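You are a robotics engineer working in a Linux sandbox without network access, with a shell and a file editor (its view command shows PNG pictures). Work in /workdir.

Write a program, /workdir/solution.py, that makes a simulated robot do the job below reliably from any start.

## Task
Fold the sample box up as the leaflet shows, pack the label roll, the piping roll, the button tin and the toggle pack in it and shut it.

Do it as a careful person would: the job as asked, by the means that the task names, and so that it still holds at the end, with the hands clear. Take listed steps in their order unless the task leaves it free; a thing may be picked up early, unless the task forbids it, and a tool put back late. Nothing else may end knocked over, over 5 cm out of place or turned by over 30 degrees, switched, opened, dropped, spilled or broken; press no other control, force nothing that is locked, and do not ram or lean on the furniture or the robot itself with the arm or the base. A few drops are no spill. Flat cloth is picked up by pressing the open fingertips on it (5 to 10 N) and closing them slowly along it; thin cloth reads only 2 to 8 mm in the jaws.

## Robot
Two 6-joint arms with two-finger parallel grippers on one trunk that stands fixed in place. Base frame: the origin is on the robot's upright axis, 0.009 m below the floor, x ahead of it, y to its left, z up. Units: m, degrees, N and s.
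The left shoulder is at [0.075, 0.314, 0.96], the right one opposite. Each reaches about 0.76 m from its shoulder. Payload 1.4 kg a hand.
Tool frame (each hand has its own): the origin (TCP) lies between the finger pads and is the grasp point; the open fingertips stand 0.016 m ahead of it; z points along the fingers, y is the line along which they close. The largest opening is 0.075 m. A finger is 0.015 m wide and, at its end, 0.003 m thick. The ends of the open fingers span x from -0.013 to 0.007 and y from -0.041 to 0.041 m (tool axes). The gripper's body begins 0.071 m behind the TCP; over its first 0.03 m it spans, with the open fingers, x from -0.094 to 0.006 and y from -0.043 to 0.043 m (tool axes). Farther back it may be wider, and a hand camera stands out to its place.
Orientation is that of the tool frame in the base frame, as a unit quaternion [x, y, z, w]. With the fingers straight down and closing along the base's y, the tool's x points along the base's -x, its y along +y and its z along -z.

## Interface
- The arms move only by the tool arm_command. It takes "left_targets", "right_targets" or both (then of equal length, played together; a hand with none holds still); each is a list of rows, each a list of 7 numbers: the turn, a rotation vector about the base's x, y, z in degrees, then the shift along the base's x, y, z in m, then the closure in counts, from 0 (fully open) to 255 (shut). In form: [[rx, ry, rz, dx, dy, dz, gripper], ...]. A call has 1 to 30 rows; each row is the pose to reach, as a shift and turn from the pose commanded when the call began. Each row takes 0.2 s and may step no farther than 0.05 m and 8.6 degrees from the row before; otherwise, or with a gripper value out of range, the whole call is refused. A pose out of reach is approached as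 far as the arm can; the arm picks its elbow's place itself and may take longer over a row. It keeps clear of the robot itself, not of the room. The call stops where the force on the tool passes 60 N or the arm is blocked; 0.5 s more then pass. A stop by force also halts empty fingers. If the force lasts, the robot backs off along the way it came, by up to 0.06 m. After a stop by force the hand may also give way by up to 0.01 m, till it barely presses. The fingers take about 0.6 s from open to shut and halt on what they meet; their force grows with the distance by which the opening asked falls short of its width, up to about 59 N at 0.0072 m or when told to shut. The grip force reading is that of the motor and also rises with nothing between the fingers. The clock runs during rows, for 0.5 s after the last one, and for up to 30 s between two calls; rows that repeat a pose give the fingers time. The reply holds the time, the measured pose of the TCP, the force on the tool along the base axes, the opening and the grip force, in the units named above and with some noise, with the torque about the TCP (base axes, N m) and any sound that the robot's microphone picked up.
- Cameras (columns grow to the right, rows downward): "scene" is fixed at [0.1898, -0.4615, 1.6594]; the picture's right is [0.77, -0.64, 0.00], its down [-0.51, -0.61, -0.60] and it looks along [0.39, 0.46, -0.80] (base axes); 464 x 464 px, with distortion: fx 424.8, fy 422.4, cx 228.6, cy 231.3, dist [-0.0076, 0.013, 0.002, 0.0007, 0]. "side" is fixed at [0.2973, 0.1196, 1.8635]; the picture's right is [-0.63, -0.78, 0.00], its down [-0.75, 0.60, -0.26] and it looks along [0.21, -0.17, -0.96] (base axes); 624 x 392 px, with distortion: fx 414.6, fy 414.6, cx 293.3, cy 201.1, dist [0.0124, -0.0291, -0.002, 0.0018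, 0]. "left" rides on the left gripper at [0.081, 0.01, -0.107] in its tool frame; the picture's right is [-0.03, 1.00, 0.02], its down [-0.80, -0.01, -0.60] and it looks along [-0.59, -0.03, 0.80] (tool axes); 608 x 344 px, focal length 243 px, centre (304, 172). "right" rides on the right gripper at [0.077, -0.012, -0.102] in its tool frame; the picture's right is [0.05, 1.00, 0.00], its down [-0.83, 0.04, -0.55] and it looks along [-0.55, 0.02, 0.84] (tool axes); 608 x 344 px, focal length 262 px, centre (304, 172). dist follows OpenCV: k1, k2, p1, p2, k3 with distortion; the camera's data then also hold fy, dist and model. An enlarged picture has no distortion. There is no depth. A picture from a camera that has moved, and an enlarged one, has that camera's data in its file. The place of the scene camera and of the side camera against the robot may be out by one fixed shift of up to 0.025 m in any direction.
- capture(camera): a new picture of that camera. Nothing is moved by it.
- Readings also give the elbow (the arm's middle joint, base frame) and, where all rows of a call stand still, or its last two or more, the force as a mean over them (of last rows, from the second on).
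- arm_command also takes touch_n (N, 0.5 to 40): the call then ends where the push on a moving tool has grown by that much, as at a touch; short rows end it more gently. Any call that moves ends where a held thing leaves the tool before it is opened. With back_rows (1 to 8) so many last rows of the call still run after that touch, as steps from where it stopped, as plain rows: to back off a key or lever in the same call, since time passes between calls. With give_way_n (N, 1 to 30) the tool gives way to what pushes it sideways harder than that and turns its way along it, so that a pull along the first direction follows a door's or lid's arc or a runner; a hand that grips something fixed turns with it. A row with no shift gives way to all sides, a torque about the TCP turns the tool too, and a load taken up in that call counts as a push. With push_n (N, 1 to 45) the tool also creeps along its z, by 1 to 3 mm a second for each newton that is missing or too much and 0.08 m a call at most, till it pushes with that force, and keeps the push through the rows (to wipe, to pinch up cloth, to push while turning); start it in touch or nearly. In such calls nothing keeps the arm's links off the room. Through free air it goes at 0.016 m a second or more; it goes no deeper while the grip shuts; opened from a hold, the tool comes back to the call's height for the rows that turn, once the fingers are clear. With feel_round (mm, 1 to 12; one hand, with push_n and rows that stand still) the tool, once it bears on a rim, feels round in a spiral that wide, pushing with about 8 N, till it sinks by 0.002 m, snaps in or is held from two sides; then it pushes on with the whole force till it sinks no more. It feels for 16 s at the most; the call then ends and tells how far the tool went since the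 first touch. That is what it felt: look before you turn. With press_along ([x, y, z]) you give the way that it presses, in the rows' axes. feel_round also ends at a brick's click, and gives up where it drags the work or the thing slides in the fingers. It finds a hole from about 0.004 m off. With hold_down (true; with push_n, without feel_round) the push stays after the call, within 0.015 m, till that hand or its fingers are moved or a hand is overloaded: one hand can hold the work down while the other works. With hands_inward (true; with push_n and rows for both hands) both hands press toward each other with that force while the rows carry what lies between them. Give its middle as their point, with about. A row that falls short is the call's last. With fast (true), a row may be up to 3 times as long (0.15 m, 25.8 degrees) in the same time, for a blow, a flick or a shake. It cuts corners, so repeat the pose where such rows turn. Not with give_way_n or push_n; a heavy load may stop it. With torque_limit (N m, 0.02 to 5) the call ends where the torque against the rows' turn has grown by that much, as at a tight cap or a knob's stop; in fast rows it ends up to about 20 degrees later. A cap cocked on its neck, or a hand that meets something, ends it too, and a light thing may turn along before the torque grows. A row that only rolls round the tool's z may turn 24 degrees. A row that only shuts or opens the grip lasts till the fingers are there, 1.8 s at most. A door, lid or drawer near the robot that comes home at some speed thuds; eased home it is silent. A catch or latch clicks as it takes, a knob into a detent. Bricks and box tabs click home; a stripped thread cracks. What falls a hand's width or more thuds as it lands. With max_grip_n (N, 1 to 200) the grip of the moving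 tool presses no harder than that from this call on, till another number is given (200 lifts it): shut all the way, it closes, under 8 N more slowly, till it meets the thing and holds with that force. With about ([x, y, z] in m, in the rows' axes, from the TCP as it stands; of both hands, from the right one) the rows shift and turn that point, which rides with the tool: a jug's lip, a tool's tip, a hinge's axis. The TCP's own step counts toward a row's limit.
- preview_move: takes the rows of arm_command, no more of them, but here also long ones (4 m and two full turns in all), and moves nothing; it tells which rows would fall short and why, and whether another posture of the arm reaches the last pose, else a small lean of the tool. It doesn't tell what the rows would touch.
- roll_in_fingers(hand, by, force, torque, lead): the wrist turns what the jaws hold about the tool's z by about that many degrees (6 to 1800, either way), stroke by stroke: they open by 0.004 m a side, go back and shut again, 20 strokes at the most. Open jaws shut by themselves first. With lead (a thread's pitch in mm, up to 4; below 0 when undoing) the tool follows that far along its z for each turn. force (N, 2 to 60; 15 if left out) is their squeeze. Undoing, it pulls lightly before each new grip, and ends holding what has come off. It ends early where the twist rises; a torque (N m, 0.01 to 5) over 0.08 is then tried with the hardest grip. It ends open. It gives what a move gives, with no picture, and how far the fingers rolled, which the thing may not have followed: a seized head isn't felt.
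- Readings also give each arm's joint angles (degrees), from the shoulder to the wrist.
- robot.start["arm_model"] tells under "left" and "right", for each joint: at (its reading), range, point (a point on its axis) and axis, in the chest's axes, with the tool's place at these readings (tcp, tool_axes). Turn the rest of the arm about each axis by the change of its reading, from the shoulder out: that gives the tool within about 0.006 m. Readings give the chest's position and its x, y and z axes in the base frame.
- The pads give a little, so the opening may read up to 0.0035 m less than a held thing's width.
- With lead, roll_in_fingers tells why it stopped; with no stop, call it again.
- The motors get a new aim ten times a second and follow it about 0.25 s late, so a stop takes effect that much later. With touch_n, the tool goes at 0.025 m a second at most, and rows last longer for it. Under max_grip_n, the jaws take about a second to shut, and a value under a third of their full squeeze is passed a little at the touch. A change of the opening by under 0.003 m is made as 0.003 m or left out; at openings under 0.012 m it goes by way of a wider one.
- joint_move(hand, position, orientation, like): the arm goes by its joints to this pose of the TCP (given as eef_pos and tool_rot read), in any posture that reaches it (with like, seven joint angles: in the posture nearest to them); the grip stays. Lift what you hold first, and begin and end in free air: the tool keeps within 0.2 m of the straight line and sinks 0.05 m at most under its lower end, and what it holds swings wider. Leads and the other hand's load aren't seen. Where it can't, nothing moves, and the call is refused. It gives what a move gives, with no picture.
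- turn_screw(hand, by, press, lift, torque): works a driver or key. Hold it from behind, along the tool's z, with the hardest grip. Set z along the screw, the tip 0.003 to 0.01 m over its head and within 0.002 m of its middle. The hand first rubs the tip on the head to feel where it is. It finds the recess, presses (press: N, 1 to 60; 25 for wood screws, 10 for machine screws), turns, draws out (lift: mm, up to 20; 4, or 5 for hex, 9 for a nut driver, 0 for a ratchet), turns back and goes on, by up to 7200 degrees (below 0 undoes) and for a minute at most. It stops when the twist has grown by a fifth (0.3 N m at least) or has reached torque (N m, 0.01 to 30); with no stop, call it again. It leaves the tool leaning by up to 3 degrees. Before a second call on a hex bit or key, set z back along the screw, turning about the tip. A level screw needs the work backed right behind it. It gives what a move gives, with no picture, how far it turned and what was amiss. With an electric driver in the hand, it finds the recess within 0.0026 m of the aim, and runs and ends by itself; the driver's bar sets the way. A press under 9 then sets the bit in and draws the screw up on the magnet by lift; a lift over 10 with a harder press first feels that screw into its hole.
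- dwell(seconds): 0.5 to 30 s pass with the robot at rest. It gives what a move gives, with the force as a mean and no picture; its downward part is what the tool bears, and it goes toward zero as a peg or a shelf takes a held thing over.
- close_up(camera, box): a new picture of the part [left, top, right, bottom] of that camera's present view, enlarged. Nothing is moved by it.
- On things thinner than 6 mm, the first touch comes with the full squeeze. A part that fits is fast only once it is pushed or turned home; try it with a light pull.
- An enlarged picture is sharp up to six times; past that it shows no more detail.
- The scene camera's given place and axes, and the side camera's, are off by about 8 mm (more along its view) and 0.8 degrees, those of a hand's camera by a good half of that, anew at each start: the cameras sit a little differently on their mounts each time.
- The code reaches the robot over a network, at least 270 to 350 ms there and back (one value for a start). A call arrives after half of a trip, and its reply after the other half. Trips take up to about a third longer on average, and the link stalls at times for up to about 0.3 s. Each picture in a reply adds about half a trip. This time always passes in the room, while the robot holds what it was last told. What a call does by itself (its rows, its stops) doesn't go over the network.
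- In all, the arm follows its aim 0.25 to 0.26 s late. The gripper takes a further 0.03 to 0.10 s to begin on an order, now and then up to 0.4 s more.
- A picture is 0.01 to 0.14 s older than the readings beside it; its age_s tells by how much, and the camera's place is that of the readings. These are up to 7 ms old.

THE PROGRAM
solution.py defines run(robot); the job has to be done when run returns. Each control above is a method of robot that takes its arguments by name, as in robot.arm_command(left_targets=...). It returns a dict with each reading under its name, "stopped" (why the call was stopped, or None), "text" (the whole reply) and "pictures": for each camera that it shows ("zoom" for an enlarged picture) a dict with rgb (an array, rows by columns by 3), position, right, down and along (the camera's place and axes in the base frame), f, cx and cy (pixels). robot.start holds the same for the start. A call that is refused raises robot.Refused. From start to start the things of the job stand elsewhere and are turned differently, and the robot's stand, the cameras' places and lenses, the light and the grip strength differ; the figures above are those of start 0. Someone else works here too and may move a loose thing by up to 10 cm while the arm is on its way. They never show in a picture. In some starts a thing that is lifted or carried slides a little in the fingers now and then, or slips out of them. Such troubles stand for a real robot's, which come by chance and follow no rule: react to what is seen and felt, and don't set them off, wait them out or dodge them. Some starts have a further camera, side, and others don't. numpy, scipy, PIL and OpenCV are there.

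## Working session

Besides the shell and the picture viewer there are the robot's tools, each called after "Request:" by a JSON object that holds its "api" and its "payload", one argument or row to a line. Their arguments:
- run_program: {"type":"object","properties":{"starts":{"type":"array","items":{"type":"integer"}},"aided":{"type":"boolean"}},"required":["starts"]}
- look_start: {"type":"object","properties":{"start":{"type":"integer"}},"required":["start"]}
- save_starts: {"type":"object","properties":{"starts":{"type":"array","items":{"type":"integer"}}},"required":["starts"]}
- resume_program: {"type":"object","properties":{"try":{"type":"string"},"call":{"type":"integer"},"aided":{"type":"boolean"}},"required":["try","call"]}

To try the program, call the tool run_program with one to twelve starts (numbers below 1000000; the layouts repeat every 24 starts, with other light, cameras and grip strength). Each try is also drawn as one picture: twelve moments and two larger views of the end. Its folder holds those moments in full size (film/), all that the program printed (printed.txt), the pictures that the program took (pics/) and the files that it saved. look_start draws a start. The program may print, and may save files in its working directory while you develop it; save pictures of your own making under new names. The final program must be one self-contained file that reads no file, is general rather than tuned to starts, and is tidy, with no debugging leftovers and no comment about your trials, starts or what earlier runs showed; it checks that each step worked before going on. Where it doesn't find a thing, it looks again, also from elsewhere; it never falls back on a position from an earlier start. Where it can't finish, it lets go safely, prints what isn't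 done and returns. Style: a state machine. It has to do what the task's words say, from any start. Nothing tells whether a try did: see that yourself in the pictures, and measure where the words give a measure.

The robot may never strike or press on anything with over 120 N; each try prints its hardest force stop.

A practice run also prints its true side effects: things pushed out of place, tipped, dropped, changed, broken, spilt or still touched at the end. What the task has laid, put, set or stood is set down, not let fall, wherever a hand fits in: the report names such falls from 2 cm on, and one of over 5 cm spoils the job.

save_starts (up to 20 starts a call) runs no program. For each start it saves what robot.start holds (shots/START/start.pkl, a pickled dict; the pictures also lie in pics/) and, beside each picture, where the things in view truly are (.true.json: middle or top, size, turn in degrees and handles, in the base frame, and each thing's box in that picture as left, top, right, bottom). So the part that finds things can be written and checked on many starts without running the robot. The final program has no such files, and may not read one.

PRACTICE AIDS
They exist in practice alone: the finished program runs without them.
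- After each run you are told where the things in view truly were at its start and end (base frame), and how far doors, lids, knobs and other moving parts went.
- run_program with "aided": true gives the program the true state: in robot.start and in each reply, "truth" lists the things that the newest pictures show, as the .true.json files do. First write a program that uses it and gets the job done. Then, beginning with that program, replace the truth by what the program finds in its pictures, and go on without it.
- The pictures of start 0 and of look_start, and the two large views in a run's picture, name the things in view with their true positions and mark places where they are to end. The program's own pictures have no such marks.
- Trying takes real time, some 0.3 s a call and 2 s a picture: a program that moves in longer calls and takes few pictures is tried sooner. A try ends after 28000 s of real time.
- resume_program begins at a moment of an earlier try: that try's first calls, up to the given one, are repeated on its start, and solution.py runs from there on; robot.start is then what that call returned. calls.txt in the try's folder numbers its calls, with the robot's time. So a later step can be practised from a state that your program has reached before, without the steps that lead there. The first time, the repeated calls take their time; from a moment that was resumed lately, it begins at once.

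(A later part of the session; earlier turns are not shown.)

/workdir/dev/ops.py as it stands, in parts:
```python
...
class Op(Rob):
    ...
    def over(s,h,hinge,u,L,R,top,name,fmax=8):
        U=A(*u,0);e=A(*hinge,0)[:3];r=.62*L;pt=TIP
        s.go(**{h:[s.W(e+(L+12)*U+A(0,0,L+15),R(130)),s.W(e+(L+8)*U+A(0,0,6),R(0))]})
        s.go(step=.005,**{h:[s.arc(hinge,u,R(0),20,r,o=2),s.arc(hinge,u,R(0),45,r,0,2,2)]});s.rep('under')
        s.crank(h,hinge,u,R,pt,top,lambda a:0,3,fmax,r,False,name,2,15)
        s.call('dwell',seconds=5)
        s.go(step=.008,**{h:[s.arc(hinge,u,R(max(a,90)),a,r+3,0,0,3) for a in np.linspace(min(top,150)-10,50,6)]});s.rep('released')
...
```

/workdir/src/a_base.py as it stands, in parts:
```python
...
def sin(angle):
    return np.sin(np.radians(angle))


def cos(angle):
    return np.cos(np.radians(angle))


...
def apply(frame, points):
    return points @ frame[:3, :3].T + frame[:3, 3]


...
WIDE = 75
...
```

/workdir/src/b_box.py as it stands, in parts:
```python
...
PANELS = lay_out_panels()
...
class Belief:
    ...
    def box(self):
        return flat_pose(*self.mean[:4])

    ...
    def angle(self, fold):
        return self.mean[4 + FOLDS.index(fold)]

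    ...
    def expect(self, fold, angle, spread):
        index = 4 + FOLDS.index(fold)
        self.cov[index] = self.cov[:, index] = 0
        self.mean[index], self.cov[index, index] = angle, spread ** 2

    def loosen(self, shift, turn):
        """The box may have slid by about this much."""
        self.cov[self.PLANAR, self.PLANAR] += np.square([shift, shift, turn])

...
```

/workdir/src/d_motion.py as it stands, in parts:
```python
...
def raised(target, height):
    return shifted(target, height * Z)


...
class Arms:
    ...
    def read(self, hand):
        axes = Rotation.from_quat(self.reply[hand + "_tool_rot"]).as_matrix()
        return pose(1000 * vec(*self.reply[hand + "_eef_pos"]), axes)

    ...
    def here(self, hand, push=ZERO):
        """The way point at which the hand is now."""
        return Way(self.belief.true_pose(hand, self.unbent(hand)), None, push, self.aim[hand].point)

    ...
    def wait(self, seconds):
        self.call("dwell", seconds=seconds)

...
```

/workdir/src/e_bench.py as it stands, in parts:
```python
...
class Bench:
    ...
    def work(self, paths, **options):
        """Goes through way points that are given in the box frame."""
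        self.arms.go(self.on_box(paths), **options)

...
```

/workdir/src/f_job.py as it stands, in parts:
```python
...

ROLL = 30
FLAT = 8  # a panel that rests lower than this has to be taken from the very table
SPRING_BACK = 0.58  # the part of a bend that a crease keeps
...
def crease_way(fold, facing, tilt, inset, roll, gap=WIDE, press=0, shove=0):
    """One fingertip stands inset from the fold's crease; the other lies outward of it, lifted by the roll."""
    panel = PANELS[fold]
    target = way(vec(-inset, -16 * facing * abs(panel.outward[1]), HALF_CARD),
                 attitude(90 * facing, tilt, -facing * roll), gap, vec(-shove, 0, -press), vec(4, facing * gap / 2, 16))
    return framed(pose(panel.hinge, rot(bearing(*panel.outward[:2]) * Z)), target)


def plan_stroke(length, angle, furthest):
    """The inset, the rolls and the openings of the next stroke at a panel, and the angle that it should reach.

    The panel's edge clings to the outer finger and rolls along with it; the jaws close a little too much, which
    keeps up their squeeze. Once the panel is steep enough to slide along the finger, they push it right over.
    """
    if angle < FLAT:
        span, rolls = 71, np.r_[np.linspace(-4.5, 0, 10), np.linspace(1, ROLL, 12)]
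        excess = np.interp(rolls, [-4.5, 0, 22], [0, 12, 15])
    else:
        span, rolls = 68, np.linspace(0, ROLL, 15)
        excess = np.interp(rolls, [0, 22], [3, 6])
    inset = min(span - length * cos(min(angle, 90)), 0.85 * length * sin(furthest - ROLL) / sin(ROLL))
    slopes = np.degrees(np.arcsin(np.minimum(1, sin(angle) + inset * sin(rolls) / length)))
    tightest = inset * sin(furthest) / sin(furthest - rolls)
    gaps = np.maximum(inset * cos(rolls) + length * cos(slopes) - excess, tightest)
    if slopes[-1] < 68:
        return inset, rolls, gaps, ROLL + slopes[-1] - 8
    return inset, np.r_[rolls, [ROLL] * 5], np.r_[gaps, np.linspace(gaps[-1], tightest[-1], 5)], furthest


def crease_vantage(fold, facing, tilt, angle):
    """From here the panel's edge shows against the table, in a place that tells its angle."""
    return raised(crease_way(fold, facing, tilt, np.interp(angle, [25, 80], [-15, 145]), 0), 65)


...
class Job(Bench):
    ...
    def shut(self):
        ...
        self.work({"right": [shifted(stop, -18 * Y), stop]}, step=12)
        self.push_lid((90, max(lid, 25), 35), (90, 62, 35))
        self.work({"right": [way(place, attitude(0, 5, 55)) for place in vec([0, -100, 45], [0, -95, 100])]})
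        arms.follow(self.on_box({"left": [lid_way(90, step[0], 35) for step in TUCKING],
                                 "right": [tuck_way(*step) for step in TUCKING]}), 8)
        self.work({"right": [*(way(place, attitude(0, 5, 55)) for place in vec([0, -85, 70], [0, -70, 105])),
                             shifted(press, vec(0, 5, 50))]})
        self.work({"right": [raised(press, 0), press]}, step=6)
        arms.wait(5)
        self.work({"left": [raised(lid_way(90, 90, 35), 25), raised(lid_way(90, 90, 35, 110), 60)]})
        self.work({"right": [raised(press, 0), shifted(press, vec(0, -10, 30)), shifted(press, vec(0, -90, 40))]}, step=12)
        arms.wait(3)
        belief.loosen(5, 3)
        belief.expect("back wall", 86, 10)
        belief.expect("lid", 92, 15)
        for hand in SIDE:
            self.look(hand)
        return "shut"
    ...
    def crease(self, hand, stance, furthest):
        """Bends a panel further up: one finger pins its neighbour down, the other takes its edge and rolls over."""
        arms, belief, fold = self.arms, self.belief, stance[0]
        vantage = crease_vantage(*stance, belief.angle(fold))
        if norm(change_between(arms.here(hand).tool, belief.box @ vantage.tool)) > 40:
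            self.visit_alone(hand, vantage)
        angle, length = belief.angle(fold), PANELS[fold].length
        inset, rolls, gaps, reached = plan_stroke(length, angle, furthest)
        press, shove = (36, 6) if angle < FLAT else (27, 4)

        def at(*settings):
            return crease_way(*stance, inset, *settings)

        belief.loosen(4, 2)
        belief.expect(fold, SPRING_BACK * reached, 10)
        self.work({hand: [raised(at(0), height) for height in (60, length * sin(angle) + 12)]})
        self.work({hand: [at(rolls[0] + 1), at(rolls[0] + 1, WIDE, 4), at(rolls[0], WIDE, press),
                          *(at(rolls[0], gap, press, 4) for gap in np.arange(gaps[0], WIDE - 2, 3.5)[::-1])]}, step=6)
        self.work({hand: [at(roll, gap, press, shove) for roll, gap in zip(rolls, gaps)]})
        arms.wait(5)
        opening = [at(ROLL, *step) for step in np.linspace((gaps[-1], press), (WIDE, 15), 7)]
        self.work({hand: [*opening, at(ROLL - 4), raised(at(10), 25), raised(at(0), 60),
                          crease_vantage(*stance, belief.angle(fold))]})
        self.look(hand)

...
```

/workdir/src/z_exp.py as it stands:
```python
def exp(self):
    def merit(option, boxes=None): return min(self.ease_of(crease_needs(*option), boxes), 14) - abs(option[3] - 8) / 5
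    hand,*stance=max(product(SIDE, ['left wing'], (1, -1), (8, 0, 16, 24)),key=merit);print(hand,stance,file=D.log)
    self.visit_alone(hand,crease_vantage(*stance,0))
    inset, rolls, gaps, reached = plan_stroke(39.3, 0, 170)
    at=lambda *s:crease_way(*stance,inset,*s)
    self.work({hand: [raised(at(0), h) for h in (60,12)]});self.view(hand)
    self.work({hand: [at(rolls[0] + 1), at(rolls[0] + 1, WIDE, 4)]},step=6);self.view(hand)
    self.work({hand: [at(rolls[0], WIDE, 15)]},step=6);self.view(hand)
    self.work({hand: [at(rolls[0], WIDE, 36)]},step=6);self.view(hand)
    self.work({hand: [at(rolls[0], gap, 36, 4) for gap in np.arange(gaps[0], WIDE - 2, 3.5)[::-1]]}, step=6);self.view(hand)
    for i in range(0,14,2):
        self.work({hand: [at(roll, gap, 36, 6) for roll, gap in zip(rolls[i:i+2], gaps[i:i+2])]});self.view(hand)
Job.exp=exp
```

```bash
cd /workdir && : > src/z_exp.py; python3 - <<'E'
p='src/f_job.py';s=open(p).read()
a=s.index('def plan_stroke');b=s.index('def crease_vantage')
s=s[:a]+'''def plan_stroke(length, inset, angle, furthest):
    """The rolls and the openings of a stroke at a panel, and the angle that it should reach.

    The panel's edge clings to the outer finger and rolls along with it; the jaws close a little too much, which
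    keeps up their squeeze. Once the panel is steep enough to slide along the finger, they push it right over.
    """
    if angle < FLAT:
        rolls = np.r_[np.linspace(DIP, 1, 12), np.linspace(3, ROLL, 11)]
        excess = np.interp(rolls, [DIP, 1, 22], [2, 12, 17])
    else:
        rolls = np.linspace(0, ROLL, 15)
        excess = np.interp(rolls, [0, 22], [3, 6])
    slopes = np.degrees(np.arcsin(np.minimum(1, sin(angle) + inset * sin(rolls) / length)))
    tightest = inset * sin(furthest) / sin(furthest - rolls)
    gaps = np.maximum(inset * cos(rolls) + length * cos(slopes) - excess, tightest)
    if slopes[-1] < 68:
        return rolls, gaps, ROLL + slopes[-1] - 10
    return np.r_[rolls, [ROLL] * 5], np.r_[gaps, np.linspace(gaps[-1], tightest[-1], 5)], furthest


'''+s[b:]
s=s.replace("ROLL = 30\nFLAT = 8 ","DIP, ROLL = -5, 30\nFLAT = 10 ")
a=s.index('        angle, length = belief.angle(fold), PANELS[fold].length');b=s.index('        arms.wait(5)\n        opening')
s=s[:a]+'''        panel, angle = PANELS[fold], np.clip(belief.angle(fold), 0, 90)
        inset = min(68 - panel.length * cos(angle), 0.85 * panel.length * sin(furthest - ROLL) / sin(ROLL))
        dip, press, shove = (DIP, 36, 5) if angle < FLAT else (0, 27, 4)

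        def at(*settings):
            return crease_way(*stance, inset, *settings)

        def inset_now():
            return (panel.hinge - apply(inv(belief.box) @ arms.here(hand).tool, at(0).point)) @ panel.outward

        self.work({hand: [raised(at(dip), height) for height in (60, panel.length * sin(angle) + 15)]})
        self.work({hand: [at(dip), at(dip, WIDE, 3)]}, step=6)
        if angle < FLAT:
            for force in np.arange(0.7, 8, 0.7):
                if inset_now() > WIDE - panel.length + 1.5:
                    break
                self.work({hand: [at(dip, WIDE, 3, force)]})
            belief.mean[:3] -= belief.box[:3, :3] @ panel.outward * max(0, inset_now() + panel.length - WIDE)
        inset = inset_now()
        rolls, gaps, reached = plan_stroke(panel.length, inset, angle, furthest)
        belief.loosen(4, 2)
        belief.expect(fold, SPRING_BACK * reached, 10)
        self.work({hand: [at(dip, WIDE, press, shove / 2),
                          *(at(dip, gap, press, shove) for gap in np.arange(gaps[0], WIDE - 2, 3.5)[::-1])]})
        self.work({hand: [at(roll, gap, press, shove) for roll, gap in zip(rolls, gaps)]})
'''+s[b:]
open(p,'w').write(s)
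E
./build "resume='078_start4/state290',ticks=40,idle=3"
```

```text
(no output)
```

Request:
{"api": "resume_program", "payload": {
  "try": "078_start4",
  "call": 290,
  "aided": true
}}

```text
start 4: the program ran to its end; ended at 1069 s after 57 calls; force stops 0; side effects: none; picture: runs/082_start4/film.png
truly, at the start (base frame, m): sample box middle [0.449, 0.05, 0.732], turned -105.0 degrees; label roll middle [0.387, -0.375, 0.741]; sample box inside top [0.451, 0.049, 0.734], turned -105.0 degrees; piping roll middle [0.368, -0.205, 0.741]; button tin middle [0.266, 0.217, 0.741], turned 17.0 degrees; toggle pack middle [0.411, 0.26, 0.741], turned 160.0 degrees; sample box right side middle [0.421, -0.057, 0.732], turned to 0.0 degrees (shut 90.0, open 0.0); sample box right front ear middle [0.326, -0.031, 0.732], turned to -0.0 degrees (shut 90.0, open 0.0); sample box inner wall middle [0.305, 0.088, 0.732], turned to 0.0 degrees (shut 90.0, open 0.0); sample box left front ear middle [0.383, 0.181, 0.732], turned to -0.0 degrees (shut 90.0, open 0.0); sample box wall top middle [0.331, 0.081, 0.732], turned to -0.0 degrees (shut 90.0, open 0.0); sample box front wall middle [0.357, 0.074, 0.732], turned to -0.0 degrees (shut 90.0, open 0.0); sample box right back ear middle [0.512, -0.081, 0.732], turned to 0.0 degrees (shut 90.0, open 0.0); sample box left side middle [0.477, 0.156, 0.732], turned to 0.0 degrees (shut 90.0, open 0.0); sample box right lid wing middle [0.605, -0.095, 0.732], turned to 0.0 degrees (shut 90.0, open 0.0); sample box back wall middle [0.541, 0.025, 0.732], turned to -0.0 degrees (shut 90.0, open 0.0)
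truly, at the end (base frame, m): sample box middle [0.408, -0.048, 0.733], turned 0.0 degrees; label roll middle [0.387, -0.375, 0.741]; sample box inside top [0.409, -0.047, 0.734], turned 0.0 degrees; piping roll middle [0.451, -0.298, 0.741]; button tin middle [0.285, 0.362, 0.741], turned 115.0 degrees; toggle pack middle [0.408, 0.364, 0.741], turned -169.0 degrees; sample box left lid wing middle [0.31, 0.14, 0.733], turned to 0.2 degrees (shut 90.0, open 0.0); sample box left back ear middle [0.348, 0.02, 0.757], turned to 89.8 degrees (shut 90.0, open 0.0); sample box lid middle [0.41, 0.137, 0.732], turned to 0.0 degrees (shut 90.0, open 0.0); sample box lid flap middle [0.41, 0.222, 0.733], turned to 0.1 degrees (shut 90.0, open 0.0); sample box back wall middle [0.409, 0.047, 0.733], turned to -0.1 degrees (shut 90.0, open 0.0); sample box left side middle [0.322, -0.048, 0.756], turned to 88.8 degrees (shut 90.0, open 0.0); sample box right back ear middle [0.468, 0.02, 0.755], turned to 89.5 degrees (shut 90.0, open 0.0); sample box right lid wing middle [0.509, 0.139, 0.733], turned to 0.1 degrees (shut 90.0, open 0.0); sample box wall top middle [0.408, -0.117, 0.78], turned to 80.7 degrees (shut 90.0, open 0.0); sample box inner wall middle [0.408, -0.113, 0.757], turned to 98.3 degrees (shut 90.0, open 0.0)
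truly, parts that move: sample box right side turns from 90 (shut) to 0 (open) degrees: 0 at the start, 0 to 91.2 on the way, 91.2 at the end; sample box right front ear turns from 90 (shut) to 0 (open) degrees: -0 at the start, -0 to -0 on the way, -0 at the end; sample box inner wall turns from 90 (shut) to 0 (open) degrees: 0 at the start, 0 to 98.3 on the way, 98.3 at the end; sample box left front ear turns from 90 (shut) to 0 (open) degrees: -0 at the start, -0 to -0 on the way, -0 at the end; sample box wall top turns from 90 (shut) to 0 (open) degrees: -0 at the start, -0 to 80.7 on the way, 80.7 at the end; sample box front wall turns from 90 (shut) to 0 (open) degrees: -0 at the start, -0 to 89.5 on the way, 89.5 at the end; sample box right back ear turns from 90 (shut) to 0 (open) degrees: 0 at the start, 0 to 89.5 on the way, 89.5 at the end; sample box left side turns from 90 (shut) to 0 (open) degrees: 0 at the start, 0 to 88.9 on the way, 88.8 at the end
```

```bash
cd /workdir && sed -i "s/BRING True/BRING True\\\\|^== fold_[sw]/" lg; N=90 ./lg
```

```text
290 STROKE left left wing 1 8 0
295 crease:17 l[-57 194 6] g75/0 F[0 0 -3]
296 crease:22 l[-57 194 6] g75/0 F[1 0 -3]
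297 crease:22 l[-57 194 6] g75/0 F[1 0 -3]
298 crease:22 l[-57 194 6] g75/0 F[2 0 -3]
299 crease:22 l[-57 195 6] g75/0 F[3 0 -3]
300 crease:22 l[-56 195 6] g75/0 F[4 0 -3]
301 crease:22 l[-56 195 5] g75/0 F[4 0 -3]
302 crease:22 l[-56 195 5] g75/0 F[5 0 -3]
303 crease:22 l[-56 195 5] g75/1 F[6 0 -3]
304 crease:22 l[-56 195 5] g75/0 F[6 0 -3]
305 crease:22 l[-56 196 5] g75/0 F[7 0 -3]
306 crease:22 l[-55 195 5] g75/1 F[8 0 -3]
307 crease:28 l[-63 193 1] g65/5 F[5 0 -36]
308 crease:30 l[-56 193 2] g45/0 F[5 0 -36]
311 SEE l q0.95 moved [0 0 0] err [-11 -4 0 -1] lw-4
311 STROKE left left wing 1 8 -4
313 crease:17 l[-57 193 5] g74/0 F[0 0 -3]
314 crease:22 l[-57 193 5] g74/0 F[1 0 -3]
315 crease:22 l[-57 194 5] g75/0 F[1 0 -3]
316 crease:22 l[-57 194 5] g75/1 F[2 0 -3]
317 crease:22 l[-56 194 5] g75/1 F[3 0 -3]
318 crease:22 l[-56 194 5] g75/1 F[3 0 -3]
319 crease:22 l[-56 194 5] g75/1 F[4 0 -3]
320 crease:22 l[-56 194 5] g75/1 F[5 0 -3]
321 crease:22 l[-56 194 5] g75/2 F[6 0 -3]
322 crease:22 l[-54 194 6] g75/1 F[6 0 -3]
323 crease:22 l[-52 193 6] g75/2 F[7 0 -3]
324 crease:22 l[-51 194 7] g75/2 F[8 0 -3]
325 crease:28 l[-60 192 1] g68/2 F[5 0 -36]
326 crease:30 l[-55 192 2] g46/0 F[5 0 -36]
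329 SEE l q0.95 moved [0 0 0] err [-10 -5 0 -1] lw-4
329 STROKE left left wing 1 8 -4
331 crease:17 l[-54 191 6] g75/0 F[0 0 -3]
332 crease:22 l[-54 192 6] g75/0 F[1 0 -3]
333 crease:22 l[-54 192 6] g75/0 F[1 0 -3]
334 crease:22 l[-54 192 6] g75/0 F[2 0 -3]
335 crease:22 l[-54 192 6] g75/0 F[3 0 -3]
336 crease:22 l[-53 192 6] g75/0 F[4 0 -3]
337 crease:22 l[-53 192 6] g75/0 F[4 0 -3]
338 crease:22 l[-53 193 6] g75/0 F[5 0 -3]
339 crease:22 l[-53 192 6] g75/0 F[6 0 -3]
340 crease:22 l[-53 193 6] g75/0 F[6 0 -3]
341 crease:22 l[-53 193 6] g75/0 F[7 0 -3]
342 crease:22 l[-53 193 6] g75/0 F[8 0 -3]
343 crease:28 l[-62 191 0] g67/4 F[5 0 -36]
344 crease:30 l[-55 192 2] g43/0 F[5 0 -36]
Traceback (most recent call last):
 File "solution.py", line 1627, in run
 try: state=getattr(job,state)()
 ~~~~~~~~~~~~~~~~~~^^
 File "solution.py", line 1339, in fold_wings
 return "fold_wings" if self.crease_any(("right wing", "left wing"), 90, 170, LID_LEFT) else "fold_flap"
 ~~~~~~~~~~~~~~~^^^^^^^^^^^^^^^^^^^^^^^^^^^^^^^^^^^^^^^^^^^^^^^^
 File "solution.py", line 1446, in crease_any
 self.crease(best[0], best[1:], furthest)
 ~~~~~~~~~~~^^^^^^^^^^^^^^^^^^^^^^^^^^^^^
 File "solution.py", line 1606, in crease
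 if D.idle>=CFG.get('idle',4): raise KeyError('no progress')
 ^^^^^^^^^^^^^^^^^^^^^^^^^^^^^
KeyError: 'no progress'
```

```bash
cd /workdir && wc src/*.py
```

```text
  178   952  6597 src/a_base.py
  361  2141 17626 src/b_box.py
  162  1016  8226 src/c_things.py
  188  1073  9585 src/d_motion.py
  267  1624 14171 src/e_bench.py
  380  2361 20058 src/f_job.py
   97   386  6538 src/z_dev.py
    0     0     0 src/z_exp.py
 1633  9553 82801 total
```

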